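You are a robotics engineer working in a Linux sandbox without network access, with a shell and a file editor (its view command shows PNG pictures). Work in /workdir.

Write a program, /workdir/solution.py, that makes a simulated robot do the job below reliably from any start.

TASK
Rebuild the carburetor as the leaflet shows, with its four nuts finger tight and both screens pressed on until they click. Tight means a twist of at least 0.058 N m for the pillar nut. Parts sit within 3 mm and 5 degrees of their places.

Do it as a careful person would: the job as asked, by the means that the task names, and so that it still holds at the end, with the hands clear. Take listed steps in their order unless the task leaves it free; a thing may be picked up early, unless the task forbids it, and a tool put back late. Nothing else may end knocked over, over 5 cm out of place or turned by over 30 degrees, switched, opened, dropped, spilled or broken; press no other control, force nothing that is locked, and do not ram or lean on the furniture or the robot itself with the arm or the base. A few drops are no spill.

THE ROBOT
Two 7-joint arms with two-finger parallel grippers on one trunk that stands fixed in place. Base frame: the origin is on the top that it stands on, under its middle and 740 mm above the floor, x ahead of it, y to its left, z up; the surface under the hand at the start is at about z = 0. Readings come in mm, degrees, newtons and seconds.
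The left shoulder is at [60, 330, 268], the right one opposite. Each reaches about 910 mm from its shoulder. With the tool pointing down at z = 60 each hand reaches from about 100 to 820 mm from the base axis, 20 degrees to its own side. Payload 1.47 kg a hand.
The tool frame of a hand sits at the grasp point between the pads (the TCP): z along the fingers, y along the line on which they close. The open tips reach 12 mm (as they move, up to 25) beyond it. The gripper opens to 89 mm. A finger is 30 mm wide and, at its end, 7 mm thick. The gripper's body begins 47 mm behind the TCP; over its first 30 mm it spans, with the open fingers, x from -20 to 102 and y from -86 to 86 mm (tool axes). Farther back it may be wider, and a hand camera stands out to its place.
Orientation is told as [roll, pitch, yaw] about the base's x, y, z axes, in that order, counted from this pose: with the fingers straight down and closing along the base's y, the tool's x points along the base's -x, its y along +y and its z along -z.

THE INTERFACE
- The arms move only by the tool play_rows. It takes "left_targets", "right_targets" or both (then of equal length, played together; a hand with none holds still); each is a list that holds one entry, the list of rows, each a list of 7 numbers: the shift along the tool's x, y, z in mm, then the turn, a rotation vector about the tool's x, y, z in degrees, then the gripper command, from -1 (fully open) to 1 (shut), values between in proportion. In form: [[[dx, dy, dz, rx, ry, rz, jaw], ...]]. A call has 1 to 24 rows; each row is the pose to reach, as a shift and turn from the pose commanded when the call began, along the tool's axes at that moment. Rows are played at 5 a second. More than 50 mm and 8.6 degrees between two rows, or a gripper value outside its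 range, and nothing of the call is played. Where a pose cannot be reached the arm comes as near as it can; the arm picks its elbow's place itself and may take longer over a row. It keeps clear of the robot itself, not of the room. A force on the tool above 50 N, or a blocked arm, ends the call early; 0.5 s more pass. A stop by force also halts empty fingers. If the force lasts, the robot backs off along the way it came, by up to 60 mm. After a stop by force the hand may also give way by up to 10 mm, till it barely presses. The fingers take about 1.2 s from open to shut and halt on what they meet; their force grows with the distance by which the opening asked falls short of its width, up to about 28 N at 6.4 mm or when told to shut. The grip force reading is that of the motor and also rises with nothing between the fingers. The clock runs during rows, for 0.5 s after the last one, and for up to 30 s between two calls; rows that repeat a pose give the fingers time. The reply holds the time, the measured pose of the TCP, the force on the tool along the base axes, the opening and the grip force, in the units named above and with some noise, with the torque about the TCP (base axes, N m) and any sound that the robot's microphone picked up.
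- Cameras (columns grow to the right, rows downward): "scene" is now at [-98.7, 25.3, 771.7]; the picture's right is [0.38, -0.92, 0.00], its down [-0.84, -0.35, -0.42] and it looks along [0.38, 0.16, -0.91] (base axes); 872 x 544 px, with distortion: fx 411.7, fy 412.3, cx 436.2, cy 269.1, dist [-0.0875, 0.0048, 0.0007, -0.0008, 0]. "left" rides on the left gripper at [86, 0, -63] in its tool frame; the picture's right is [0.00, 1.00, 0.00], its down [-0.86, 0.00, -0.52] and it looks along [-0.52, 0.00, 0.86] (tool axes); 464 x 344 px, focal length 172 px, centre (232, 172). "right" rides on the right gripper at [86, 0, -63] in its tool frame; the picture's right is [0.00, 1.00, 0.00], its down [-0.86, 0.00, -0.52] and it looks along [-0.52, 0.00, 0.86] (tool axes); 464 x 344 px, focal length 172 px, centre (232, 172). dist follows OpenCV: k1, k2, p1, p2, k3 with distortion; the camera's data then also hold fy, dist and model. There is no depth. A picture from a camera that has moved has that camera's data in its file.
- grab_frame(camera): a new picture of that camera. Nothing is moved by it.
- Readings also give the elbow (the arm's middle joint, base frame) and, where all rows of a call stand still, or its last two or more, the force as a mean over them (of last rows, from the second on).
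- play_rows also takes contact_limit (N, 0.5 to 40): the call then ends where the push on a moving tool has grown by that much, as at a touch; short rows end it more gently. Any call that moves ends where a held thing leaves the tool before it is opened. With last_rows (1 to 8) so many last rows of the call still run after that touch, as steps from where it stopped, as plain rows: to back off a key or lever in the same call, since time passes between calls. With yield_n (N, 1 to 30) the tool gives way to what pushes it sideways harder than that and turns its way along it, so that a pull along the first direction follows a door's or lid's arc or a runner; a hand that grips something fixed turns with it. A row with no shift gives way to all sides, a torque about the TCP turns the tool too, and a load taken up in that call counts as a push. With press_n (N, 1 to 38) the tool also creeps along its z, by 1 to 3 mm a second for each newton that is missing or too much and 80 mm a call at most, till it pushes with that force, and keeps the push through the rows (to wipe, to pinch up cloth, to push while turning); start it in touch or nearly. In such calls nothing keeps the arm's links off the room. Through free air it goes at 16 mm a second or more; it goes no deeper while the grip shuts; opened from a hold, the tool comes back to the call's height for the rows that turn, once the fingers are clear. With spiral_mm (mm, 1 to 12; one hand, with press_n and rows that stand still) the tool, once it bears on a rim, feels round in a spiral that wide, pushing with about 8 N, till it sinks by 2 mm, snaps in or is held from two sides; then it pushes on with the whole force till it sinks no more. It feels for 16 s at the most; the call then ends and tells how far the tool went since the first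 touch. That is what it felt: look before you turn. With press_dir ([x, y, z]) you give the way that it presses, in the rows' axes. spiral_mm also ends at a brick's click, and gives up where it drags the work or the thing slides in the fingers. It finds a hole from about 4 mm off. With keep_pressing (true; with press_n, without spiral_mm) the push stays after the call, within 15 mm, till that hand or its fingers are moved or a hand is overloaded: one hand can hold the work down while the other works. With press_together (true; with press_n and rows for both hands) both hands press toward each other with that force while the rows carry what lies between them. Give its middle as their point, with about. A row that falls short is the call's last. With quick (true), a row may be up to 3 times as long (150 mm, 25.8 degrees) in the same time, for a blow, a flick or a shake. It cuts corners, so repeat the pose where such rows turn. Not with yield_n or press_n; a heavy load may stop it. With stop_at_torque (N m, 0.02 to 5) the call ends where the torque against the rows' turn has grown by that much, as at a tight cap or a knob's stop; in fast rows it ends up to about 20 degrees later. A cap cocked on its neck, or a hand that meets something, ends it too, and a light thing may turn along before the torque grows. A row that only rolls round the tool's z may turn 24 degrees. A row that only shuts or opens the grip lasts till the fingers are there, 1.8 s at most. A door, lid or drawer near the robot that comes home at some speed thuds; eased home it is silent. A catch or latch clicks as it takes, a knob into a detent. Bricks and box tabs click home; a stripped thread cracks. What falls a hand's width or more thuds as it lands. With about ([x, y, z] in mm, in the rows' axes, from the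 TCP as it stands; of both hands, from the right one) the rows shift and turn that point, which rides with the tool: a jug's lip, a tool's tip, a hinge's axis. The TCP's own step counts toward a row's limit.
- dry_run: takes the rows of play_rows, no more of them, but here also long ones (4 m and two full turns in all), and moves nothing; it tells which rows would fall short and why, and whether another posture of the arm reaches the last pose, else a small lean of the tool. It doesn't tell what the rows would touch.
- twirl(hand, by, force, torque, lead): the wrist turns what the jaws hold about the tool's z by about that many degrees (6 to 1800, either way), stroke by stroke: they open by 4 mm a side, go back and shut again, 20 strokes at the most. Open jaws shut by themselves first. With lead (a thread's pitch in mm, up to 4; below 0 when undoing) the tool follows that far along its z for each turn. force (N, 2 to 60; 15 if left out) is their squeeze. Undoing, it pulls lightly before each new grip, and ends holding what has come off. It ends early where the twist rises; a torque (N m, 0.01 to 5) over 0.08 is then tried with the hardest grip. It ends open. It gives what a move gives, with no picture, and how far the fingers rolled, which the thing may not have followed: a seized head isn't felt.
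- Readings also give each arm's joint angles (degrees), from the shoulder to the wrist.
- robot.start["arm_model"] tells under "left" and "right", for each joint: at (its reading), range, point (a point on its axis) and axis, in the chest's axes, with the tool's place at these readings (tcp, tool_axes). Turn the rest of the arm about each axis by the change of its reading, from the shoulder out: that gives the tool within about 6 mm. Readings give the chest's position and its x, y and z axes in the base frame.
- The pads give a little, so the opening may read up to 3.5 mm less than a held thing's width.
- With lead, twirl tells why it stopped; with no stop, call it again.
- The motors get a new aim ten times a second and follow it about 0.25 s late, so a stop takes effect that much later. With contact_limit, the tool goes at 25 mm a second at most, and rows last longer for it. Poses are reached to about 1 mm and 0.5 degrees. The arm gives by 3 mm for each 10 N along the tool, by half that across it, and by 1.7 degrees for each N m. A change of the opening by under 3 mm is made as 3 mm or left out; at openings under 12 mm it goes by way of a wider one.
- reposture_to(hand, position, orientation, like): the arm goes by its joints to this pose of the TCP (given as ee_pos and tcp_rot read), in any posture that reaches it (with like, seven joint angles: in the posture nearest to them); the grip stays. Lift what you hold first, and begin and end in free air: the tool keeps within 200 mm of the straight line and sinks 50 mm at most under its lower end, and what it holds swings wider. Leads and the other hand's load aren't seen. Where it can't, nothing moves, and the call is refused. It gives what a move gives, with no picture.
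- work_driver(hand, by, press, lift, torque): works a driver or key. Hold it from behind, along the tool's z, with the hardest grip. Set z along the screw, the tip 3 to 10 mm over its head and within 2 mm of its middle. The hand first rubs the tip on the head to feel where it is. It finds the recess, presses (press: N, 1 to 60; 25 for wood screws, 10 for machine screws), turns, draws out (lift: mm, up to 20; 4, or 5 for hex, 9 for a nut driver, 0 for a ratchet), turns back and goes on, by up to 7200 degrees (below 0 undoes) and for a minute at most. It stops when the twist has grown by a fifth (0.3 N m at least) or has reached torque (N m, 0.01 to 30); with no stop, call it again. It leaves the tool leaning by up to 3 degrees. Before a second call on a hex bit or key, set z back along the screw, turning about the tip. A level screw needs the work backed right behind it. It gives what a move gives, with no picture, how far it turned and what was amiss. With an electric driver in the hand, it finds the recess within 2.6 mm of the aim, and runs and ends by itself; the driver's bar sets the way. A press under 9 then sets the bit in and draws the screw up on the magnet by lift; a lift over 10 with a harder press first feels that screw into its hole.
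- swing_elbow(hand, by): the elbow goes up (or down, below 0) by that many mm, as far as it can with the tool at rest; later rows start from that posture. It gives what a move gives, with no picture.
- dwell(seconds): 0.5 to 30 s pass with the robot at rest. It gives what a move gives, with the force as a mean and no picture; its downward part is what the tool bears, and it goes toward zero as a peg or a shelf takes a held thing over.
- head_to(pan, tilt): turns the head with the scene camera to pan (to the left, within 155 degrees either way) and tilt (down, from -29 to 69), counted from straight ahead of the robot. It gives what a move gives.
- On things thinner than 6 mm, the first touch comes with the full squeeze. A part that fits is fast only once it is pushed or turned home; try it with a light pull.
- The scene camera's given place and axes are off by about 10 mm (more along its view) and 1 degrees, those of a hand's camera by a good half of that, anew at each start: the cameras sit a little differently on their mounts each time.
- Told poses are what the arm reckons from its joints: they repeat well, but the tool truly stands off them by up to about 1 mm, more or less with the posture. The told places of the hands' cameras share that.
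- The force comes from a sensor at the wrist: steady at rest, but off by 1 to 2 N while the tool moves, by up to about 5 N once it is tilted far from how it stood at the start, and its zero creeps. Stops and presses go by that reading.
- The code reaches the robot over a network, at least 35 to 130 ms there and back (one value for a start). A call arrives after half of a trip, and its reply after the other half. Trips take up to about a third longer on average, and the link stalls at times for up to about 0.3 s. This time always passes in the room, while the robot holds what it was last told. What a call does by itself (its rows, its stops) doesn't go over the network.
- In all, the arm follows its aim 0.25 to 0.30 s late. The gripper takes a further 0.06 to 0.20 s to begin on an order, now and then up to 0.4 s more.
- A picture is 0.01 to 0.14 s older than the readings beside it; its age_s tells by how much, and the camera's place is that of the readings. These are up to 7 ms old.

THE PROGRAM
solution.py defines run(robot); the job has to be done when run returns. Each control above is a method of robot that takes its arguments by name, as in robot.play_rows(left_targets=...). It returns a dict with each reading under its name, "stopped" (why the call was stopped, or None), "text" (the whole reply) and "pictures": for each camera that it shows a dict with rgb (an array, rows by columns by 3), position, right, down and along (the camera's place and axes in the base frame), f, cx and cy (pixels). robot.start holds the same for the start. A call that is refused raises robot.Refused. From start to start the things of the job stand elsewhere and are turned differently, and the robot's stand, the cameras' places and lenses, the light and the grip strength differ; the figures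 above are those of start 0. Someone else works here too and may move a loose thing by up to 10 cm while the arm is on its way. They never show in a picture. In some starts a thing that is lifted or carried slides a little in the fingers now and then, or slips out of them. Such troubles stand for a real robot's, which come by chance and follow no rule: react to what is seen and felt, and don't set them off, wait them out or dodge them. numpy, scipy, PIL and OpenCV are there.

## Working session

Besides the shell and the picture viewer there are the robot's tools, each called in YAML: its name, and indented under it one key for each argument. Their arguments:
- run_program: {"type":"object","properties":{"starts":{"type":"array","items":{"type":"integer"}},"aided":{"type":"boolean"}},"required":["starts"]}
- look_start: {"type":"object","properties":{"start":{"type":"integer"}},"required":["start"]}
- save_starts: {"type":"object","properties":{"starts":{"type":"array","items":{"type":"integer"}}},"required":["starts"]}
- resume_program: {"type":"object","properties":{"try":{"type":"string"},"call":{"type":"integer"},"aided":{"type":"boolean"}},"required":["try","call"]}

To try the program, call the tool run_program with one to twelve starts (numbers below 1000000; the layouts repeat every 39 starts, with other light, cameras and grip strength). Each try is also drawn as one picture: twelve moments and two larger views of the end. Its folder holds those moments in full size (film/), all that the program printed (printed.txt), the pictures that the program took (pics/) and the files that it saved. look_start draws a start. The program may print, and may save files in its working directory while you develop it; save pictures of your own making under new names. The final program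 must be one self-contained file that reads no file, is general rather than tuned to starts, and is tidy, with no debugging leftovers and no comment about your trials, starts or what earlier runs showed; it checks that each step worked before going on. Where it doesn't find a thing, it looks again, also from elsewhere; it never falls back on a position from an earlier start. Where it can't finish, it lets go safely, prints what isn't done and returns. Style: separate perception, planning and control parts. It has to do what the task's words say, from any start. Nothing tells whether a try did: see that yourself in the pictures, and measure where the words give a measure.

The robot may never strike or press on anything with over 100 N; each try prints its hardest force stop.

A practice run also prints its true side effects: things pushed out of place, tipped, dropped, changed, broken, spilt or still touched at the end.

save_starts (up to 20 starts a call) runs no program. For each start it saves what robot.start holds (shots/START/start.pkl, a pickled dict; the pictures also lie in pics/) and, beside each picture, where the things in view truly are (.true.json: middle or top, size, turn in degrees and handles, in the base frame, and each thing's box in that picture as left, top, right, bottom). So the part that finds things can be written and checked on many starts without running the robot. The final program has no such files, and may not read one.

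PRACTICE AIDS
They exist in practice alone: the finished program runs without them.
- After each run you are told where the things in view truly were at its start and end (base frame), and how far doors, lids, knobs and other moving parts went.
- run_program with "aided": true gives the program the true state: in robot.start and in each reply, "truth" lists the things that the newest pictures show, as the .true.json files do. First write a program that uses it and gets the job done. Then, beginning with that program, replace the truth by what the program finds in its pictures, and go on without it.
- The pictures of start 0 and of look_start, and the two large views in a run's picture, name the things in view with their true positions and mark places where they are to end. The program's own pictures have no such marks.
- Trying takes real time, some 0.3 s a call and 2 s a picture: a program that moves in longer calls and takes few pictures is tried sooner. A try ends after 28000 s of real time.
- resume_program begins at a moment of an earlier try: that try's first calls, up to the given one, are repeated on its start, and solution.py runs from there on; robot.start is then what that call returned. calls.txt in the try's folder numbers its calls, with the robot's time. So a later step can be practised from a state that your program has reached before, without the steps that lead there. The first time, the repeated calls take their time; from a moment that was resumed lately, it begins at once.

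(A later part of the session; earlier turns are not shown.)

```bash
cd /workdir/dev; cat p7_job.py; cat diag.py evplan.py evall.py det.py
```

```text
class Fitter:
    """Takes the parts one by one and fits them to the body."""

    def __init__(self, crew):
        self.crew, self.room = crew, crew.room
        self.placed, self.last_seen = {}, {}
        self.cover_offset = np.eye(4)
        self.attempt, self.failures = [], []

    def fit(self, seat):
        """Fills a seat and fastens the part there, starting afresh after each setback."""
        setback, setbacks = None, 0
        for _ in range(14):
            try:
                if setback:
                    self.recover(seat, setback)
                setback = None
                if seat not in self.placed:
                    self.advance(seat)
                if seat in self.placed:
                    return self.fasten(seat)
            except Setback as trouble:
                print(f"Setback: {trouble}.")
                note("SETBACK", self.crew.working.pose[:3, 3], self.crew.working.gap)
                setback, setbacks = trouble, setbacks + 1
                if setbacks > 7:
                    break
        raise Setback(f"a {seat.kind.name} could not be fitted")

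    def recover(self, seat, setback):
        """Gets the hand clear and empty, and forgets what is no longer known."""
        arm, room = self.crew.working, self.room
        if isinstance(setback, Lost):
            room.things = [thing for thing in room.things if thing is not setback.part]
            self.placed = {filled: part for filled, part in self.placed.items() if part is not setback.part}
            self.last_seen[setback.part.kind] = setback.near
        else:
            self.failures += self.attempt
        self.attempt = []
        if arm.load:
            arm.follow([raised(arm.pose, 45)], pace=0.3)
            self.put_aside(arm)
        else:
            arm.follow([arm.pose @ shift(z=-35)], pace=0.3)
        if isinstance(setback, Lost) and np.hypot(*(setback.near - seat.pose(room.body.pose, 0)[:2, 3])) < 6:
            self.inspect(seat, setback.part)

    def advance(self, seat):
        """Does what comes next for an empty seat: finds a part, stands it up, moves it aside or mounts it."""
        kind, hold, room = seat.kind, HOLDS[seat.kind], self.room
        parts = [thing for thing in room.things if thing.kind is kind and thing not in self.placed.values()]
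        if not parts or kind in self.last_seen:
            near = self.last_seen.pop(kind, room.body.pose[:2, 3])
            return self.crew.seek(kind, near)
        end = seat.pose(room.body.pose, seat.let_go)
        goals = [(end @ turn(z=yaw), 0.0) for yaw in range(0, 360, kind.period if kind.period > 60 else 15)]
        transfers = [transfer for part in parts if part.upright
                     for transfer in plan_transfers(room, self.arm_costs(seat), part, hold, grips_from_above(hold), goals)]
        transfer = self.first_workable(transfers, 14)
        if transfer:
            return self.mount(self.pick(transfer), seat, transfer)
        for part in parts:
            plan = plan_move_aside if part.upright else plan_righting
            transfer = self.first_workable(plan(room, self.arm_costs(), part))
            if transfer:
                return self.put_down(self.pick(transfer), transfer.goal, transfer.goal_posture)
        raise Lost(parts[0], parts[0].middle, "can't be reached")

    def arm_costs(self, seat=None):
        """For each arm, a cost for a change of arms and for screwing close to its own foot."""
        def cramped(arm):
            return seat and seat.kind is NUT and arm.chain.radius(seat.pose(self.room.body.pose, 0)) < 215

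        return {arm.chain: 1.5 * (arm is not self.crew.working) + 3 * bool(cramped(arm)) for arm in self.crew.hands}

    def arm_of(self, transfer):
        return next(arm for arm in self.crew.arms if arm.chain is transfer.chain)

    def first_workable(self, transfers, dearest=np.inf):
        """The best of some transfers that a dry run bears out, or None. Those like failed ones come last."""
        def likeness(transfer, others):
            return sum(transfer.chain is chain and effort(bad, pose, 8, 20) < 1
                       for chain, bad in others for pose in (transfer.grasp, transfer.end))

        refused = []
        for cost, transfer in sorted(((transfer.cost + 3 * likeness(transfer, self.failures), transfer)
                                      for transfer in transfers), key=lambda pair: pair[0]):
            if cost > dearest or len(refused) >= 10:
                break
            if likeness(transfer, refused):
                continue
            arm, grasp, end = self.arm_of(transfer), transfer.grasp, transfer.end
            self.crew.call(arm)
            skin, above = hand_skin(transfer.hold.width + SPARE_GAP), grasp @ shift(z=-40)
            there = thinned(plan_way(self.room, arm.chain, arm.pose, arm.posture, above, transfer.pick_posture, skin), 10)
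            onward = thinned(plan_way(self.room, arm.chain, raised(grasp, 50), transfer.pick_posture, raised(end, 45),
                                      transfer.goal_posture, skin, low=True), 12)
            if arm.reaches(*there, grasp, *onward, end):
                note("PLAN", transfer.part.kind.name, transfer.part.pose[:2, 3].round(), arm.side, transfer.cost, "lean", round(lean(grasp)), round(lean(end)), "to", transfer.goal[:3, 3].round())
                self.attempt = [(arm.chain, grasp)]
                return transfer
            refused.append((arm.chain, end if arm.reaches(*there, grasp) else grasp))
        return None

    def pick(self, transfer):
        """Takes a part, and returns the arm that holds it."""
        arm, part, hold = self.arm_of(transfer), transfer.part, transfer.hold
        inside = tip_reach(hold.width) - carry(inverse(transfer.grip), part.shape.bounds.skin(99))[:, 2].min()

        def before(distance):
            return part.pose @ transfer.grip @ shift(z=-distance)

        def missed(what):
            self.crew.misses.append((part.kind, part.middle[:2]))
            self.failures += self.attempt
            return Lost(part, part.middle, what)

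        self.crew.travel(arm, before(inside + 14), transfer.pick_posture, hold.width + SPARE_GAP)
        pose = locate(self.crew.look(arm), part)
        if pose is None:
            raise missed("isn't where it was")
        part.pose = pose
        arm.move(before(inside + 5), pace=0.3)
        if arm.feel(before(0), pace=0.08) and effort(arm.pose, before(0), 3, 90) > 1:
            raise missed("is blocked, or has been moved")
        held = inverse(arm.pose) @ part.pose
        held[1, 3] = 0
        arm.set_gap(hold.width - hold.squeeze)
        note(" gripped", arm.gap, LOG["reply"][arm.side + "_gripper_force"], arm.force, arm.pose[:3, 3] - before(0)[:3, 3])
        if not hold.fits(arm.gap):
            arm.set_gap(hold.width + SPARE_GAP)
            raise missed("didn't come between the fingers")
        self.room.things.remove(part)
        arm.load = Load(part, held, arm.gap)
        self.attempt = [(arm.chain, transfer.end)]
        return arm

    def put_aside(self, arm):
        """Puts what a hand holds on an open spot, the same way up as it is held."""
        part, grip = arm.load.part, inverse(arm.load.pose)
        rest = shift(z=part.pose[2, 3]) @ pose_of(axes=part.pose[:3, :3]) if not part.upright else np.eye(4)
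        goals = [(self.room.best_posture(arm.chain, goal @ grip), cost, goal)
                 for goal, cost in open_goals(self.room, part, rest, arm.pose[:2, 3])]
        (posture, _), _, goal = min(goals, key=lambda goal: goal[0][1] + goal[1])
        self.put_down(arm, goal, posture)

    def put_down(self, arm, goal, posture):
        part, end = arm.load.part, goal @ inverse(arm.load.pose)
        self.crew.travel(arm, raised(end, 14), posture)
        arm.feel(raised(end, -4), limit=3)
        part.pose = shift(*(arm.pose @ arm.load.pose)[:2, 3] - goal[:2, 3]) @ goal
        part.shape = part.kind.shape if part.upright else part.kind.shape.fallen
        note(" put down", (arm.pose @ arm.load.pose)[:3, 3] - goal[:3, 3], arm.force)
        arm.let_go(SPARE_GAP)
        self.room.things.append(part)
        arm.move(arm.pose @ shift(z=-45), pace=0.4)

    def sight_body(self, view):
        """The body's pose as this hand sees it, by the cover once that is on."""
        covered = any(seat.kind is COVER for seat in self.placed)
        shape, offset = (COVER.shape, self.cover_offset) if covered else (BODY, np.eye(4))
        pose = refine([view], shape, self.room.body.pose @ offset, (1.5, 1.5, 0.5, 0, 0, 0.3))
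        note(" site", (pose @ inverse(offset))[:3, 3] - self.room.body.pose[:3, 3], support([view], shape, pose)[0])
        return pose @ inverse(offset)

    def mount(self, arm, seat, transfer):
        """Brings the held part over its seat and feels it in."""
        kind, part, body = seat.kind, arm.load.part, self.room.body.pose
        spin, load = inverse(seat.pose(body, seat.let_go)) @ transfer.goal, arm.load

        def aim(z, offset=np.eye(4)):
            return seat.pose(body, z) @ offset @ spin @ inverse(load.pose)

        def height():
            return (inverse(body) @ arm.pose @ load.pose)[2, 3]

        self.crew.travel(arm, aim(seat.hover) @ shift(-95 * (kind is COVER)), transfer.goal_posture)
        view = self.crew.look(arm)
        seen, score = locate_in_hand(view, kind.shape, load.pose, kind.period > 60)
        note(" held", seen[:3, 3] - load.pose[:3, 3], rotation_vector(seen @ inverse(load.pose)), score, arm.gap)
        LOG["views"][-1].update(kind=kind.name, held=load.pose, role="hover")
        load.pose = seen
        view.screens.append((inverse(view.tool @ load.pose), part.shape.bounds))
        body = self.sight_body(view)
        arm.move(aim(seat.hover), pace=0.3)
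        arm.feel(aim(seat.enters + 4), pace=1.0)
        for offset in FEELING_PATTERN:
            if offset is not FEELING_PATTERN[0]:
                clear = max(height() + 1, seat.enters + 2)
                arm.move(raised(arm.commanded, clear - height()), aim(clear, offset), pace=0.1)
            before = np.inf
            while before - 0.5 > height() > seat.deep_enough:
                before = height()
                touched = arm.feel(raised(arm.commanded, seat.deepest - before), limit=6)
                note(" lowered", touched, offset[:2, 3], (inverse(seat.pose(body, 0)) @ arm.pose @ load.pose)[:3, 3], arm.force)
            if height() <= seat.deep_enough:
                break
        else:
            raise Setback(f"the {kind.name} doesn't go in")
        self.record(seat, part, spin)
        if kind is NUT:
            return
        arm.let_go()
        if not seat.bottoms_out:
            self.see_sunk(arm, load.width)
        arm.rise(42)
        view = self.crew.look(arm)
        LOG["views"][-1].update(kind=kind.name, seat=seat.pose(body, seat.home) @ spin, role="after")
        if not shows_seated(view, kind, seat.pose(body, seat.home) @ spin):
            raise Lost(part, part.pose[:3, 3], "doesn't show in its seat")
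        if kind is COVER:
            self.cover_offset = inverse(body) @ refine([view], COVER.shape, body, (1, 1, 0.2, 0, 0, 0.5))
            note(" cover offset", self.cover_offset[:3, 3], heading(self.cover_offset))

    def record(self, seat, part, spin=np.eye(4)):
        part.shape, part.pose = seat.kind.shape, seat.pose(self.room.body.pose, seat.home) @ spin
        self.room.things.append(part)
        self.placed[seat] = part
        self.last_seen.pop(seat.kind, None)

    def inspect(self, seat, part):
        """Looks whether a part that was lost right over its seat sits in it after all."""
        pose = seat.pose(self.room.body.pose, seat.home)
        views = self.crew.look_at(np.array([[*pose[:2, 3], DECK + 5]]), 3.3, (DECK + 115, DECK + 150))
        if seat.kind is not NUT and any(shows_seated(view, seat.kind, pose) for view in views):
            self.record(seat, part)

    def see_sunk(self, arm, width):
        """Makes sure that a part which was let go in its hole has sunk below the fingertips."""
        low = arm.pose
        arm.set_gap(width - 5)
        note(" sunk?", width - arm.gap)
        if arm.gap < width - 3:
            return
        arm.set_gap(width + 9)
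        arm.move(raised(low, 22), pace=0.3)
        arm.set_gap(width - 14)
        for twist in (5, -5, 0):
            if not arm.feel(raised(low, 1.2), limit=9):
                return
            arm.follow([raised(arm.pose, -1) @ turn(z=twist), raised(arm.pose, -1)], pace=0.1)
        raise Setback("a part is stuck in the mouth of its hole")

    def fasten(self, seat):
        if seat.kind is NUT:
            self.screw_down(seat)
        elif seat.kind is SCREEN:
            self.press_on(seat)

    def come_over(self, seat, height, gap):
        """Brings the handiest arm's fingertips to a height over a seat, and returns that arm."""
        at, costs, options = seat.pose(self.room.body.pose, height + tip_reach(gap))[:3, 3], self.arm_costs(seat), []
        for arm in self.crew.hands:
            for yaw in range(-180, 180, 15):
                pose = hand_at(*at, heading(arm.pose) + yaw)
                posture, cost = self.room.best_posture(arm.chain, pose)
                options.append((cost + costs[arm.chain] + abs(yaw) / 45, arm, pose, posture))
        _, arm, pose, posture = min(options, key=lambda option: option[0])
        if arm is self.crew.working and effort(arm.pose, pose, 12, 2) < 1:
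            arm.move(raised(arm.commanded, at[2] - arm.commanded[2, 3]), pace=0.3, gap=gap)
        else:
            self.crew.travel(arm, pose, posture, gap)
        return arm

    def touch_top(self, arm, reach):
        """Feels down with the fingertips. Returns the height over the body at which they meet something, or 0."""
        touched = arm.feel(raised(arm.commanded, -reach), limit=3, pace=0.06)
        return touched * (arm.pose[2, 3] - tip_reach(arm.gap) - DECK)

    def screw_down(self, seat):
        """Turns a nut until it is tight, and feels whether it has gone all the way down."""
        arm, hold, nut = self.crew.working, HOLDS[NUT], self.placed[seat]
        if not arm.load:
            arm = self.come_over(seat, seat.rests + NUT_HEIGHT + 18, hold.width + SPARE_GAP)
            if self.touch_top(arm, NUT_HEIGHT + 18 - hold.tips + 2):
                raise Setback("the fingers don't get round a pillar nut")
            arm.set_gap(0)
            if not hold.fits(arm.gap):
                raise Lost(nut, nut.pose[:3, 3], "isn't on its stud")
        start, tight = arm.commanded, False
        for call in range(1, 6):
            tight = arm.twirl(720, FINGER_TIGHT)
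            note(" after twirl", arm.pose[:3, 3] - start[:3, 3], wrap(heading(arm.pose) - heading(start)), arm.gap, arm.posture)
            if tight:
                break
            arm.follow([pose_of(raised(start, -min(call, 2))[:3, 3], arm.pose[:3, :3])])
        arm.follow([raised(arm.pose, 26)], pace=0.3)
        view = self.crew.look(arm)
        shows_seated(view, NUT, nut.pose)
        LOG["views"][-1].update(kind=NUT.name, seat=nut.pose, role="after")
        arm.set_gap(0)
        proud = self.touch_top(arm, 22) - seat.home - NUT_HEIGHT
        note(" nut proud", proud, arm.force)
        arm.follow([raised(arm.pose, 25)], pace=0.3)
        if proud < -4:
            raise Lost(nut, nut.pose[:3, 3], "isn't on its stud")
        if not tight or proud > 2.5:
            raise Setback("a pillar nut isn't screwed home")

    def press_on(self, seat):
        """Presses a screen on its dome until it snaps over the trumpet's rim."""
        arm, screen = self.come_over(seat, DOME_TOP + 18, 20), self.placed[seat]
        top = self.touch_top(arm, 24)
        note(" touched", top)
        if not top:
            raise Lost(screen, screen.pose[:3, 3], "isn't on its trumpet")
        snapped = any(arm.press(force) for force in (14, 21, 28, 35))
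        note(" pressed", snapped, arm.pose[2, 3] - tip_reach(arm.gap) - DECK, arm.force, LOG["reply"].get("heard"))
        arm.follow([raised(arm.pose, 35)], pace=0.3)
        if not snapped:
            raise Setback("a screen doesn't snap on")

    def stand_down(self):
        """Leaves the hands empty and clear of the work."""
        arm = self.crew.working
        try:
            if arm.load:
                arm.follow([raised(arm.pose, 45)], pace=0.3)
                self.put_aside(arm)
            self.crew.park(arm)
        except Setback as setback:
            print(f"Setback: {setback}.")


def run(robot):
    try:
        crew = Crew(robot)
        crew.survey()
    except Setback as setback:
        print(f"Nothing is fitted: {setback}.")
        return
    work(Fitter(crew), [seat for step in STEPS for seat in step])


def work(fitter, seats):
    """Fills the seats in their order, as far as that can be done."""
    for done, seat in enumerate(seats):
        note("checkpoint", fitter)
        try:
            fitter.fit(seat)
        except Setback as setback:
            print(f"Stopped: {setback}. Not done: {', '.join(left.kind.name for left in seats[done:])}.")
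            break
    else:
        print("The carburetor is rebuilt.")
    fitter.stand_down()
exec(open('evplan.py').read())
from collections import Counter
ORDER=[st[0].kind for st in STEPS]
def case(s,kind,at):
    room,C,b=setup(s)
    part=min((t for t in room.things if t.kind is kind),key=lambda t:np.hypot(*(t.pose[:2,3]-at)))
    room.things=[t for t in room.things if t is part or t.kind not in ORDER[:ORDER.index(kind)+1]]
    for st in STEPS[:ORDER.index(kind)]:
        for seat in st: room.things.append(Thing(seat.kind.shape,seat.pose(b,seat.home),seat.kind))
    return room,C,b,part
def blockers(room,chain,pose,skin,part,backs=(0,40,80)):
    P=carry(np.array([pose@shift(z=-d) for d in backs]),skin).reshape(-1,3); out=[]
    if P[:,2].min()<0.6: out.append(('floor',round(P[:,2].min())))
    names={id(room.body):'body',id(room.bench):'bench',id(room.leaflet):'leaflet',id(room.pole):'pole'}
    for t in [*room.robot_itself(chain),room.body,room.bench,room.leaflet,*room.things]:
        if t is part: continue
        d=t.distance(P).min()-8*(t in room.robot_itself(chain))
        if d<0.3: out.append((names.get(id(t),t.kind.name if t.kind else 'robot'),round(d)))
    return out
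CASES=[(1,FLOAT,(383,37)),(10,FLOAT,(553,-340)),(11,BOOSTER,(162,296)),(13,BOOSTER,(415,-18)),(16,JET,(522,106)),(16,SCREEN,(172,315)),(18,JET,(245,322))]
exec(open('det.py').read())
def setup(s):
    b,F,leaf=pickle.load(open(f'/workdir/dev/stock/{s}.pkl','rb'))
    room,C=new_room(s,b); room.things=[Thing(K[n].shape,p,K[n]) for n,p in F]
    room.leaflet=Thing(LEAFLET,leaf)
    for t in truth(s):
        k=NAME.get(t['name'])
        if k in SMALL_KINDS and room.count(k)<k.count and all(np.hypot(*(f.pose[:2,3]-t['centre'][:2]))>8 for f in room.things if f.kind is k):
            room.things.append(Thing(k.shape,shift(*t['centre'][:2],4*(k is EMULSION)),k))
    return room,C,b
exec(open('evplan.py').read())
def note(*a): pass
def one(s):
    room,C,b=setup(s); chains={c:0.0 for c in C.values()}; placed=[]; out=[]
    for seat in [x for st in STEPS for x in st]:
        kind,hold=seat.kind,HOLDS[seat.kind]
        parts=[t for t in room.things if t.kind is kind and t not in placed]
        if not parts: out.append(f'{kind.name}:missing'); continue
        for tries in range(3):
            end=seat.pose(b,seat.let_go); goals=[(end@turn(z=y),0.) for y in range(0,360,kind.period if kind.period>60 else 15)]
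            T=sorted([t for p in parts for t in plan_transfers(room,chains,p,hold,grips_from_above(hold),goals)],key=lambda t:t.cost)
            if T and T[0].cost<14:
                if T[0].cost>6: out.append(f'{kind.name}:{T[0].cost:.0f}')
                break
            M=[m for p in parts for m in plan_move_aside(room,chains,p)[:1]]
            if not M: out.append(f'{kind.name}:STUCK@{parts[0].pose[:2,3].round()}'); T=None; break
            out.append(f'{kind.name}:aside({M[0].cost:.0f},lean{lean(M[0].grasp):.0f})'); M[0].part.pose=M[0].goal
        p=T[0].part if T else parts[0]; p.pose=seat.pose(b,seat.home); placed.append(p)
    return s,b[:2,3].round(),out
for s in (eval(sys.argv[1]) if len(sys.argv)>1 else RUNS): print(*one(s),flush=True)
exec(open('dv.py').read())
import time
NAME={'choke tube':CHOKE,'booster venturi':BOOSTER,'emulsion tube':EMULSION,'idle jet':JET,'fuel float':FLOAT,'pump spring':SPRING,'pump plunger':PLUNGER,'carburetor cover':COVER,'air trumpet':TRUMPET,'pillar nut':NUT,'gauze screen':SCREEN}
K={k.name:k for k in LARGE_KINDS+SMALL_KINDS}
RUNS={s:f'009_start{s}' for s in (0,1,2,3,4,5,7,8,12,15,17,18)}; RUNS.update({s:f'008_start{s}' for s in (6,9,11)})
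RUNS.update({s:f'021_start{s}' for s in (0,2,5,10,13,14,16,19)}); RUNS=dict(sorted(RUNS.items()))
def note(*a): print(*[np.round(x,2) if isinstance(x,(float,np.floating)) else x for x in a])
def new_room(s,b):
    st=pickle.load(open(f'/workdir/shots/{s%39}/start.pkl','rb'))
    C={h:Chain(st['arm_model'][h],np.array(st['chest position'])) for h in ('left','right')}
    return Room(list(C.values()),b),C
def prep(s,run=None):
    """survey views of a run, with a room"""
    run=run or RUNS[s]
    L,V=load(run); b=L['body']; room,C=new_room(s,b)
    if os.path.exists(f'/workdir/runs/{run}/notes.txt'):
        n=[int(l[1:].split()[0]) for l in open(f'/workdir/runs/{run}/notes.txt') if '] found ' in l]
        if n: V=[v for v in V if v.call<=n[0]]
    for v in V: v.screens+=room.screens()
    for side in ('left','right'):
        vs=[v for v in V if v.side==side]
        if vs:
            w=deck_white(vs[:4],b)
            for v in vs: v.white=w
    room.leaflet=Thing(LEAFLET,find_leaflet(V,b))
    return room,C,V
```

```bash
cd /workdir/dev; cat p3_view.py
```

```text
# ======================================================================================
# Perception
# ======================================================================================

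class View:
    """One picture with the pose of its camera, and of the hand that carries it."""

    def __init__(self, picture, camera, tool=None, gap=0.0):
        self.camera, self.tool, self.gap = camera, tool, gap
        self.focal = np.array([picture["f"], picture.get("fy", picture["f"])])
        self.centre = np.array([picture["cx"], picture["cy"]]) - 0.5
        self.lens = np.array([[self.focal[0], 0, self.centre[0]], [0, self.focal[1], self.centre[1]], [0, 0, 1]])
        rgb = np.ascontiguousarray(picture["rgb"])
        if "dist" in picture:
            rgb = cv2.undistort(rgb, self.lens, np.asarray(picture["dist"], float))
        self.size = np.array(rgb.shape[1::-1])
        self.tone = cv2.GaussianBlur(np.log(rgb.astype(np.float32) + TONE_FLOOR), (0, 0), 0.6)
        self.grain = edge_field(self.tone)
        self.screens = []
        if tool is not None:
            self.screens = [(inverse(tool), box) for box in finger_boxes(gap)]

    @cached_property
    def softened(self):
        """The same view without its finest detail, such as the coils of a spring."""
        view = copy(self)
        view.tone = cv2.GaussianBlur(self.tone, (0, 0), 1.1)
        view.grain = edge_field(view.tone)
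        return view

    def pixels(self, in_camera):
        return in_camera[..., :2] / np.maximum(in_camera[..., 2:], 1.0) * self.focal + self.centre

    def project(self, points):
        return self.pixels(carry(inverse(self.camera), points))

    def shows(self, points, border=4):
        """Which points lie in the picture with nothing known in front of them."""
        uv = self.project(points)
        good = ((uv > border) & (uv < self.size - 1 - border)).all(-1)
        for to_box, box in self.screens:
            good &= ~box.blocks(carry(to_box, self.camera[:3, 3]), carry(to_box, points))
        return good

    def detail(self, points):
        """The pixels a square mm with which level ground at some points shows; 0 where it is hidden or far aside."""
        local, height = carry(inverse(self.camera), points), self.camera[2, 3] - points[..., 2]
        steep = height > 0.55 * np.linalg.norm(local, axis=-1)
        return self.shows(points, 8) * steep * self.focal[0] ** 2 * height / np.maximum(local[..., 2], 10) ** 3

    def outline(self, shape, pose):
        """The visible edge samples of a shape, with their pixels and the normals there."""
        edges = shape.seen_from(carry(inverse(pose), self.camera[:3, 3]))
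        edges = edges[self.shows(carry(pose, edges[:, :3]))]
        uv = self.project(carry(pose, edges[:, :3]))
        along = unit(self.project(carry(pose, edges[:, :3] + 0.1 * edges[:, 3:6])) - uv)
        return edges, uv, along[:, ::-1] * [-1, 1]

    def match(self, shape, pose, reach):
        """For each visible edge sample, the picture's best edge within reach pixels across it."""
        edges, uv, normal = self.outline(shape, pose)
        if not len(edges):
            return np.zeros((0, 3)), np.zeros((0, 2)), np.zeros((0, 2)), np.zeros(0)
        offsets = np.arange(-reach - 0.5, reach + 0.51, 0.25)
        across = uv[:, None] + normal[:, None] * offsets[:, None]
        beside = normal[:, None, ::-1] * [1, -1]
        tone = (self.softened if shape.fuzzy else self).tone
        profile = sum(sample(tone, across + k * beside, cv2.INTER_CUBIC) for k in (-0.8, 0, 0.8)) / 3
        step, offsets = profile[:, 4:] - profile[:, :-4], offsets[2:-2]
        strength = np.sqrt((step ** 2).mean(-1))
        strength[step.mean(-1) * edges[:, 6:] < 0] = 0
        peak = np.zeros_like(strength, bool)
        peak[:, 1:-1] = (strength[:, 1:-1] >= strength[:, :-2]) & (strength[:, 1:-1] > strength[:, 2:])
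        best = (peak * strength * np.exp(-(offsets / reach) ** 2)).argmax(1)
        rows = np.flatnonzero(peak[np.arange(len(best)), best])
        left, middle, right = (strength[rows, best[rows] + k] for k in (-1, 0, 1))
        offset = offsets[best[rows]] + 0.125 * (left - right) / (left - 2 * middle + right)
        weight = middle ** 2 / (middle ** 2 + (2 * FAINT_EDGE) ** 2)
        return edges[rows, :3], uv[rows] + normal[rows] * offset[:, None], normal[rows], weight


TONE_FLOOR = 30.0
FAINT_EDGE = 0.025


def sample(image, uv, how=cv2.INTER_LINEAR):
    """The image's values at a two-dimensional table of pixels."""
    return cv2.remap(image, uv.astype(np.float32), None, how, borderMode=cv2.BORDER_REPLICATE)


def edge_field(tone, faint=FAINT_EDGE):
    """Each pixel's edge direction as a doubled angle, of length near 1 on a clear edge."""
    gx, gy = (cv2.Sobel(tone, cv2.CV_32F, *order, scale=1 / 8) for order in ((1, 0), (0, 1)))
    xx, yy, xy = (gx * gx).mean(-1), (gy * gy).mean(-1), (gx * gy).mean(-1)
    return np.dstack([xx - yy, 2 * xy]) / (xx + yy + faint ** 2)[..., None]


def doubled(normal):
    return np.stack([normal[..., 0] ** 2 - normal[..., 1] ** 2, 2 * normal[..., 0] * normal[..., 1]], -1)


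def support(views, shape, pose, shifts=np.zeros((1, 3))):
    """How well the pictures' edges bear out a shape, up to 1, for each of some shifts of its pose."""
    total, count = np.zeros(len(shifts)), 0
    for view in views:
        edges, _, normal = view.outline(shape, pose)
        if len(edges):
            uv = view.project(carry(pose, edges[:, :3]) + shifts[:, None])
            total += (sample((view.softened if shape.fuzzy else view).grain, uv) * doubled(normal)).sum((1, 2))
            count += len(edges)
    return total / max(count, 0.25 * len(shape.edges) * len(views), 1)


def align(views, shape, placed, spread, reaches, found=None):
    """Fits unknowns with the given spreads to the edges; placed(x, view) gives the poses of camera and shape.

    found may tell for each view where the shape shows in it to begin with.
    """
    spread = np.asarray(spread, float)
    x, free = np.zeros(len(spread)), np.flatnonzero(spread)

    def misses(x):
        parts = []
        for view, (points, uv, normal, _) in zip(views, matches):
            camera, pose = placed(x, view)
            parts.append(((view.pixels(carry(inverse(camera) @ pose, points)) - uv) * normal).sum(1))
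        return np.concatenate(parts)

    for reach in reaches:
        found = found or [view.camera @ inverse(placed(x, view)[0]) @ placed(x, view)[1] for view in views]
        matches, found = [view.match(shape, pose, reach) for view, pose in zip(views, found)], None
        weight, miss = np.concatenate([m[3] for m in matches]), misses(x)
        slope = np.stack([(misses(x + 0.01 * np.eye(len(x))[k]) - miss) / 0.01 for k in free], 1)
        step = np.zeros(len(free))
        for _ in range(6 * bool(len(miss))):
            scale = max(0.45, reach / 4, np.median(np.abs(miss + slope @ step)))
            w = weight / (scale ** 2 + (miss + slope @ step) ** 2) / 4
            normal_matrix = slope.T @ (slope * w[:, None]) + np.diag(spread[free] ** -2.0)
            step = -np.linalg.solve(normal_matrix, slope.T @ (w * miss) + x[free] / spread[free] ** 2)
        x[free] += step
    return x


def refine(views, shape, pose, spread, reaches=(3, 2, 1.5, 1.5)):
    """The pose near the given one that fits the pictures best."""
    return nudged(pose, align(views, shape, lambda x, view: (view.camera, nudged(pose, x)), spread, reaches))


def search(views, shape, pose, reach, pitch=1.0, yaws=(0,)):
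    """The best supported pose within a level reach of the given one, and its support."""
    steps = np.arange(-round(reach / pitch), round(reach / pitch) + 1) * pitch
    shifts = np.stack(np.meshgrid(steps, steps, [0.0]), -1).reshape(-1, 3)
    pivot = shift(*carry(pose, shape.bounds.middle))
    turned = [pivot @ turn(z=yaw) @ inverse(pivot) @ pose for yaw in yaws]
    scores = np.array([support(views, shape, trial, shifts) for trial in turned])
    i, j = np.unravel_index(scores.argmax(), scores.shape)
    return shift(*shifts[j]) @ turned[i], scores[i, j]


class Chart:
    """A grid on a level plane, onto which pictures are laid."""

    def __init__(self, low, high, pitch, size=None):
        self.low, self.pitch = np.array(low, float), pitch
        self.size = size or tuple(5 * int(n / 5 + 1) for n in (np.array(high) - self.low) / pitch)

    def points(self, z=0.0):
        x, y = np.meshgrid(*(self.low[k] + self.pitch * np.arange(self.size[k]) for k in (0, 1)))
        return np.stack([x, y, np.full_like(x, z)], -1)

    def lay(self, view, image, z):
        """An image of that view as it falls on the plane at height z."""
        plane = np.array([[self.pitch, 0, self.low[0]], [0, self.pitch, self.low[1]], [0, 0, z], [0, 0, 1]])
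        return cv2.warpPerspective(image, view.lens @ (inverse(view.camera) @ plane)[:3], self.size,
                                   flags=cv2.INTER_LINEAR | cv2.WARP_INVERSE_MAP, borderMode=cv2.BORDER_REPLICATE)

    def response(self, grain, edges, yaw=0.0):
        """The support of level edges, turned by yaw, for their origin at each grid point."""
        spin = turn(z=yaw)
        cells = np.round(carry(spin, edges[:, :3])[:, :2] / self.pitch).astype(int)
        half = np.abs(cells).max()
        kernel = np.zeros((2 * half + 1, 2 * half + 1, 2), np.float32)
        np.add.at(kernel, (cells[:, 1] + half, cells[:, 0] + half), -doubled(carry(spin, edges[:, 3:6])) / len(edges))
        return sum(cv2.filter2D(grain[..., k], -1, kernel[..., k], borderType=cv2.BORDER_CONSTANT) for k in (0, 1))

    def peaks(self, score, count, spacing):
        """The highest separate maxima, as level places with their cells."""
        score, found = score.copy(), []
        for _ in range(count):
            row, column = np.unravel_index(score.argmax(), score.shape)
            found.append((self.low + self.pitch * np.array([column, row]), (row, column)))
            cv2.circle(score, (int(column), int(row)), round(spacing / self.pitch), -9.0, -1)
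        return found


def spot_body(view):
    """The body's most likely pose in one picture, and its support."""
    chart = Chart((50, -500), (750, 900), 2.0)
    grain = edge_field(cv2.GaussianBlur(chart.lay(view, view.tone, DECK), (0, 0), 0.8), 0.04)
    grain *= view.shows(chart.points(DECK))[..., None]
    yaws = np.arange(-45, 46, 3)
    scores = np.array([chart.response(grain, BODY.edges, yaw) for yaw in yaws])
    (at, cell), = chart.peaks(scores.max(0), 1, 20)
    pose = shift(*at, DECK) @ turn(z=yaws[scores[:, cell[0], cell[1]].argmax()])
    pose = refine([view], BODY, pose, (8, 8, 10, 0, 0, 3), (5, 4, 3, 2, 1.5))
    seen = len(view.outline(BODY, pose)[0]) / len(BODY.edges)
    return pose, support([view], BODY, pose)[0] * min(1.0, seen / 0.7)


def calibrate(views, body):
    """The place of a hand's camera in the tool frame, the body's pose, and how well the two fit the views."""
    def placed(x, view):
        return view.tool @ mount(x), nudged(body, [x[6], x[7], 0, 0, 0, x[8]])

    def mount(x):
        return shift(*x[:3]) @ CAMERA_MOUNT @ turn(*x[3:6])

    found = []
    for view in views:
        starts = [search([view], BODY, raised(body, up), 27, 1.5, (-2, 0, 2)) for up in (-10, 0, 10)]
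        found.append(refine([view], BODY, max(starts, key=lambda start: start[1])[0], (4, 4, 8, 1, 1, 2), (4, 3, 2)))
    x = align(views, BODY, placed, (8, 8, 8, 1, 1, 1, 15, 15, 3), (2, 3, 2, 1.5, 1.5), found)
    for view in views:
        view.camera = view.tool @ mount(x)
    body = placed(x, views[0])[1]
    return mount(x), body, support(views, BODY, body)[0]


def best_views(views, point, count=5):
    detail = np.array([view.detail(np.array([point], float))[0] for view in views])
    return [views[k] for k in np.argsort(-detail)[:count] if detail[k] > 0.2 * detail.max()]


class Overlay:
    """Many views laid over each other on a level plane: what lies at its height adds up, the rest is blurred."""

    def __init__(self, views, chart):
        self.chart, self.patches = chart, []
        self.weight, coarse = np.full(chart.size[::-1], 0.05, np.float32), chart.points(22)[2::5, 2::5]
        for view in views:
            detail = cv2.erode(np.minimum(view.detail(coarse), 1).astype(np.float32), np.ones((3, 3)))
            x, y, width, height = cv2.boundingRect((detail > 0.12).astype(np.uint8))
            if width:
                patch = Chart(chart.low + 5 * chart.pitch * np.array([x, y]), None, chart.pitch, (5 * width, 5 * height))
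                weight = np.kron(detail[y:y + height, x:x + width], np.ones((5, 5), np.float32))
                cells = np.s_[5 * y:5 * (y + height), 5 * x:5 * (x + width)]
                self.patches.append((view, patch, cells, weight))
                self.weight[cells] += weight

    def mean(self, z, measure=lambda grain: grain):
        total = np.zeros((*self.weight.shape, 2), np.float32)
        for view, patch, cells, weight in self.patches:
            total[cells] += measure(edge_field(patch.lay(view, view.tone, z))) * weight[..., None]
        return total / self.weight[..., None]

    def outlines(self, edges, level, yaws, allowed, count):
        """The level poses at which some edges at that height show best."""
        grain = self.mean(level)
        score, turned = np.full(allowed.shape, -1, np.float32), np.zeros(allowed.shape)
        for yaw in yaws:
            response = np.where(allowed, self.chart.response(grain, edges, yaw), -1)
            score, turned = np.maximum(score, response), np.where(response > score, yaw, turned)
        return [shift(*at) @ turn(z=turned[cell]) for at, cell in self.chart.peaks(score, count, 20) if allowed[cell]]

    def standing(self, kind, allowed, count):
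        """The poses at which a kind of thing most likely stands."""
        edges = kind.shape.edges[(np.abs(kind.shape.edges[:, 2] - kind.level) < 2) & (kind.shape.edges[:, 5] == 0)]
        reach = np.linalg.norm(edges[:, :2], axis=1).max()
        yaws = np.arange(0, kind.period, 220 / reach) if kind.period and kind.shape.radius > 30 else (0,)
        return self.outlines(edges, kind.level, yaws, allowed, count)

    def lying(self, shape, rest, allowed, count):
        """The poses at which a shape most likely lies in that resting pose."""
        edges = shape.seen_from(carry(inverse(rest), 500 * UP))
        points, tangents = carry(rest, edges[:, :3]), edges[:, 3:6] @ rest[:3, :3].T
        edges = np.c_[points, unit(tangents * [1, 1, 0])][np.abs(tangents[:, 2]) < 0.6]
        crossed = np.c_[edges[:, :3], np.cross(UP, edges[:, 3:])]
        step = np.r_[shape.lengthwise(rest), 0, 0, 0]
        edges = np.vstack([edges, crossed[::2] + step, crossed[1::2] - step])
        return [pose @ rest for pose in self.outlines(edges, np.median(edges[:, 2]), range(0, 360, 10), allowed, count)]

    def clutter(self, allowed, count, z=22.0):
        """The places, with a measure, where edges run in all directions as they do round a small thing."""
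        def crossing(grain):
            size = 4.5 / self.chart.pitch
            strength = cv2.GaussianBlur(np.linalg.norm(grain, axis=-1), (0, 0), size)
            spare = strength - np.linalg.norm(cv2.GaussianBlur(grain, (0, 0), size), axis=-1)
            return np.sqrt(np.maximum(spare, 0))[..., None]

        score = self.mean(z, crossing)[..., 0] ** 2
        score *= allowed & (score >= cv2.dilate(score, np.ones((5, 5))))
        return [(at, score[cell]) for at, cell in self.chart.peaks(score, count, 14) if score[cell] > 0]


def colour(views, points):
    """The median brightness, warmth (red over blue) and redness (red over green) at some points."""
    tones = np.vstack([sample(view.tone, view.project(points)[None])[0] - view.white for view in views])
    return np.median(np.c_[tones.mean(1), tones[:, 0] - tones[:, 2], tones[:, 0] - tones[:, 1]], axis=0)


def examine(views, shape, pose, reach, yaws):
    """The pose near the given one at which a shape fits the views best, and its support."""
    if reach > 4:
        pose, _ = search(views, shape, pose, reach, 1.5, yaws[::2])
    pose, _ = search(views, shape, pose, 2, 1.0, yaws)
    pose = refine(views, shape, pose, (2, 2, 0.7, 0, 0, 4 * (len(yaws) > 1)), (2, 1.5))
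    return pose, support(views, shape, pose)[0]


def trial_yaws(kind):
    """The turns worth trying on a thing's proposed pose."""
    if kind in (COVER, JET_BLOCK, NUT_BLOCK, FLOAT):
        return range(-6, 7, 2)
    return range(0, kind.period or 1, 4 if kind is TRUMPET else 10)


def has_its_colour(views, kind, pose):
    return kind.colours is None or kind.colours.distance(colour(views, carry(pose, kind.shape.core))) <= 0


def covered(things, points, margin):
    """Which level places lie in or near some things."""
    hit = np.zeros(points.shape[:-1], bool)
    for thing in things:
        near = np.linalg.norm(points[..., :2] - thing.pose[:2, 3], axis=-1) < thing.shape.span + margin
        probes = points[near] * [1, 1, 0] + [0, 0, 5 if thing.upright else thing.middle[2]]
        hit[near] |= (thing.distance(probes) < margin) | (np.linalg.norm(probes - thing.pose[:3, 3], axis=-1) < 18 * (
            thing.kind in LARGE_KINDS))
    return hit


def in_rack(views, known):
    """The emulsion tubes, beside the known ones, that the views show in the holes of their block."""
    fits = []
    for hole in (thing.pose @ shift(*at, RACK_FLOOR) for thing in known if thing.kind is JET_BLOCK for at in RACK_HOLES):
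        close = best_views(views, carry(hole, (0, 0, 30)), 6)
        if close and all(apart(hole, thing.pose) > 8 for thing in known):
            fits.append((*examine(close, EMULSION.shape, hole, 2, (0,))[::-1], EMULSION))
    return choose(fits, 0.2, 14)


def take_stock(views, low, high, is_bench):
    """The things that the views clearly show to stand on the bench between two corners."""
    found, overlay = [], Overlay(views, Chart(low, high, 2.0))
    points = overlay.chart.points()
    free = is_bench(points)
    for kind in LARGE_KINDS:
        fits = []
        for pose in overlay.standing(kind, free, kind.count + 2):
            close = best_views(views, carry(pose, (0, 0, kind.level)), 6)
            if close:
                fits.append((*examine(close, kind.shape, pose, 5, trial_yaws(kind))[::-1], kind))
        chosen = choose(fits, 0.55 if kind in PARTS else 0.45, 30)
        free &= ~covered(chosen, points, 8)
        found += chosen

    found += in_rack(views, found)
    kinds = [kind for kind in SMALL_KINDS if sum(thing.kind is kind for thing in found) < kind.count]
    overlay = Overlay(views, Chart(low, high, 1.25))
    points = overlay.chart.points()
    free = is_bench(points) & ~covered(found, points, 4)
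    spots = [pose[:2, 3] for kind in kinds[::-1] for pose in overlay.standing(kind, free, kind.count + 2)]
    spots += [at for at, _ in overlay.clutter(free, 4 + sum(kind.count for kind in kinds))]
    fits, tried = [], []
    for at in spots:
        close = best_views(views, (*at, 25), 6)
        if close and all(np.linalg.norm(at - other) > 3 for other in tried):
            tried.append(at)
            for kind in kinds:
                pose, score = examine(close, kind.shape, shift(*at), 6, trial_yaws(kind))
                if has_its_colour(close, kind, pose):
                    fits.append((score, pose, kind))
    return found + choose(fits, 0.4, 14)


def choose(fits, least, spacing):
    """The best supported fits that lie apart, as things, and of each kind no more than there are."""
    chosen, taken = [], []
    for score, pose, kind in sorted(fits, key=lambda fit: -fit[0]):
        if score > least and all(apart(pose, other) > spacing for other in taken):
            taken.append(pose)
            if sum(thing.kind is kind for thing in chosen) < kind.count:
                chosen.append(Thing(kind.shape, pose, kind))
    return chosen


def own_support(views, shape, pose):
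    """A shape's support, less what it owes to lines that run on past both its ends."""
    here, *beyond = support(views, shape, pose, np.outer((0, 1, -1), shape.lengthwise(pose)))
    return here - max(0.0, min(beyond))


def has_room(shape, pose, known):
    """Whether a shape can be at a pose without lying inside some known things."""
    core = carry(pose, shape.core)
    return all((thing.distance(core) < -2).mean() < 0.05 for thing in known)


def suspects(views, low, high, is_bench, kind, known):
    """Places between two corners where a part of a kind may stand or lie, best first."""
    overlay = Overlay(views, Chart(low, high, 1.25 if kind in SMALL_KINDS else 2.0))
    points = overlay.chart.points()
    free = is_bench(points) & ~covered(known, points, 2)
    trials = [(kind.shape, pose, trial_yaws(kind)) for pose in overlay.standing(kind, free, 5)]
    for fall in kind.falls:
        shape = kind.shape.fallen
        trials += [(shape, pose, range(-12, 13, 4)) for pose in overlay.lying(shape, shape.resting(*fall), free, 8)]
    fits = []
    for shape, pose, yaws in trials:
        close = best_views(views, carry(pose, shape.bounds.middle), 6)
        if close:
            pose, _ = examine(close, shape, pose, 5, yaws)
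            if has_its_colour(close, kind, pose) and has_room(shape, pose, known):
                fits.append((own_support(close, shape, pose), carry(pose, shape.bounds.middle)[:2]))
    places = []
    for score, at in sorted(fits, key=lambda fit: -fit[0]):
        if score > 0.2 and all(np.linalg.norm(at - other) > 12 for _, other in places):
            places.append((score, at))
    note("  suspects", kind.name, [(round(score, 2), at.round()) for score, at in places[:5]])
    return places


def recognise(views, kind, at, known):
    """The support of a part of a kind whose middle is near a level place, and the part as it most likely rests."""
    fits = []
    for fall in (None, *kind.falls):
        shape = kind.shape.fallen if fall else kind.shape
        rest = shape.resting(*fall) if fall else shift(*-shape.bounds.middle[:2])
        yaws = range(0, 360 if fall else kind.period or 1, 6)
        pose, _ = search(views, shape, shift(*at) @ rest, 7.5, 1.5, yaws)
        pivot = shift(*carry(pose, shape.bounds.middle))
        for flip in (0, 180) if fall else (0,):
            turned = pivot @ turn(z=flip) @ inverse(pivot) @ pose
            fitted, _ = examine(views, shape, turned, 5, range(-6, 7, 2) if len(yaws) > 1 else (0,))
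            if has_its_colour(views, kind, fitted) and has_room(shape, fitted, known):
                fits.append((own_support(views, shape, fitted), Thing(shape, fitted, kind)))
    note("  recognise", kind.name, at, len(views), [(round(s, 2), round(lean(t.pose))) for s, t in fits])
    return max(fits, key=lambda fit: fit[0], default=(0.0, None))


def shows_seated(view, kind, pose):
    """Whether a view from close above shows a part in its seat. The spring lies too deep to be seen."""
    top = carry(pose, [(x, y, kind.level) for x in (-2, 0, 2) for y in (-2, 0, 2)])
    if kind is CHOKE:
        far_wall = top[4] + kind.shape.radius * unit((top[4] - view.camera[:3, 3]) * [1, 1, 0])
        above, below = (colour([view], far_wall + np.outer(depths, UP))[0] for depths in ((4, 7, 10), (-3, -6, -9)))
        return below < above - 0.22
    if kind in (EMULSION, JET):
        return colour([view], top)[0] > -0.95
    if kind is PLUNGER:
        return colour([view], top)[1] > 0.25
    fitted = refine([view], kind.shape, pose, (1, 1, 1.5, 0, 0, 2 * (kind.period > 60)))
    score = support([view], kind.shape, fitted)[0]
    note("  seated", fitted[:3, 3] - pose[:3, 3], wrap(heading(fitted) - heading(pose)), score)
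    return kind in (SPRING, NUT) or score > {BOOSTER: 0.48, COVER: 0.5}.get(kind, 0.3)


def find_leaflet(views, body):
    """The pose of the leaflet that leans behind the body. Its paper gives back more blue than the wood round it."""
    foot, edges = body @ shift(240, 0, 5 - DECK), LEAFLET.edges
    close = {view for y in (-260, -130, 130, 260) for view in best_views(views, carry(foot, (0, y, 0)), 4)}
    shifts, inward = Chart((-36, -120), (30, 120), 3).points().reshape(-1, 3), 3 * np.cross((1, 0, 0), edges[:, 3:6])
    poses = [foot @ turn(z=yaw) @ LEAFLET_LEAN for yaw in np.arange(-6, 6.1, 1)]
    contrast = np.zeros((len(poses), len(shifts)))
    for pose, total in zip(poses, contrast):
        for view in close:
            inner, outer = (view.project(carry(pose, edges[:, :3] + way) + shifts[:, None]) for way in (inward, -inward))
            step = sample(view.tone, inner)[..., 2] - sample(view.tone, outer)[..., 2]
            total += (np.clip(step, -0.3, 0.3) * ((inner > 0) & (inner < view.size)).all(-1)).sum(1)
    i, j = np.unravel_index(contrast.argmax(), contrast.shape)
    return refine(list(close), LEAFLET, shift(*shifts[j]) @ poses[i], (2, 2, 1, 0, 1, 1))


def locate(view, part, reach=6):
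    """The pose near its known one at which a close view shows a part, or None."""
    yaws = range(-6, 7, 2) if part.kind.period or not part.upright else (0,)
    pose, _ = search([view], part.shape, part.pose, reach, 1.0, yaws)
    pose = refine([view], part.shape, pose, (2, 2, 0, 0, 0, 4 * (len(yaws) > 1)), (2, 1.5))
    score = support([view], part.shape, pose)[0]
    note(" seen", pose[:3, 3] - part.pose[:3, 3], wrap(heading(pose) - heading(part.pose)), score)
    return pose if score > (0.22 if part.kind in SMALL_KINDS or not part.upright else 0.4) else None


def locate_in_hand(view, shape, held, turns):
    """The pose in the tool frame at which a view shows a held part, which may have slid, and its support."""
    def placed(x, view):
        return view.camera, view.tool @ shift(*x[:3]) @ pad @ turn(y=x[3]) @ inverse(pad) @ held @ turn(z=x[4])

    pad = shift(z=tip_reach(view.gap) - 6)
    pose = placed(align([view], shape, placed, (1, 0.6, 0.3, 0.3, 2 * turns), (2, 1.5)), view)[1]
    return inverse(view.tool) @ pose, support([view], shape, pose)[0]


def deck_white(views, body):
    """The tone of the body's bare top face, against which a camera's colours are told."""
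    return np.median(np.vstack([sample(view.tone, view.project(carry(body, BARE_DECK))[None])[0] for view in views]), 0)
```

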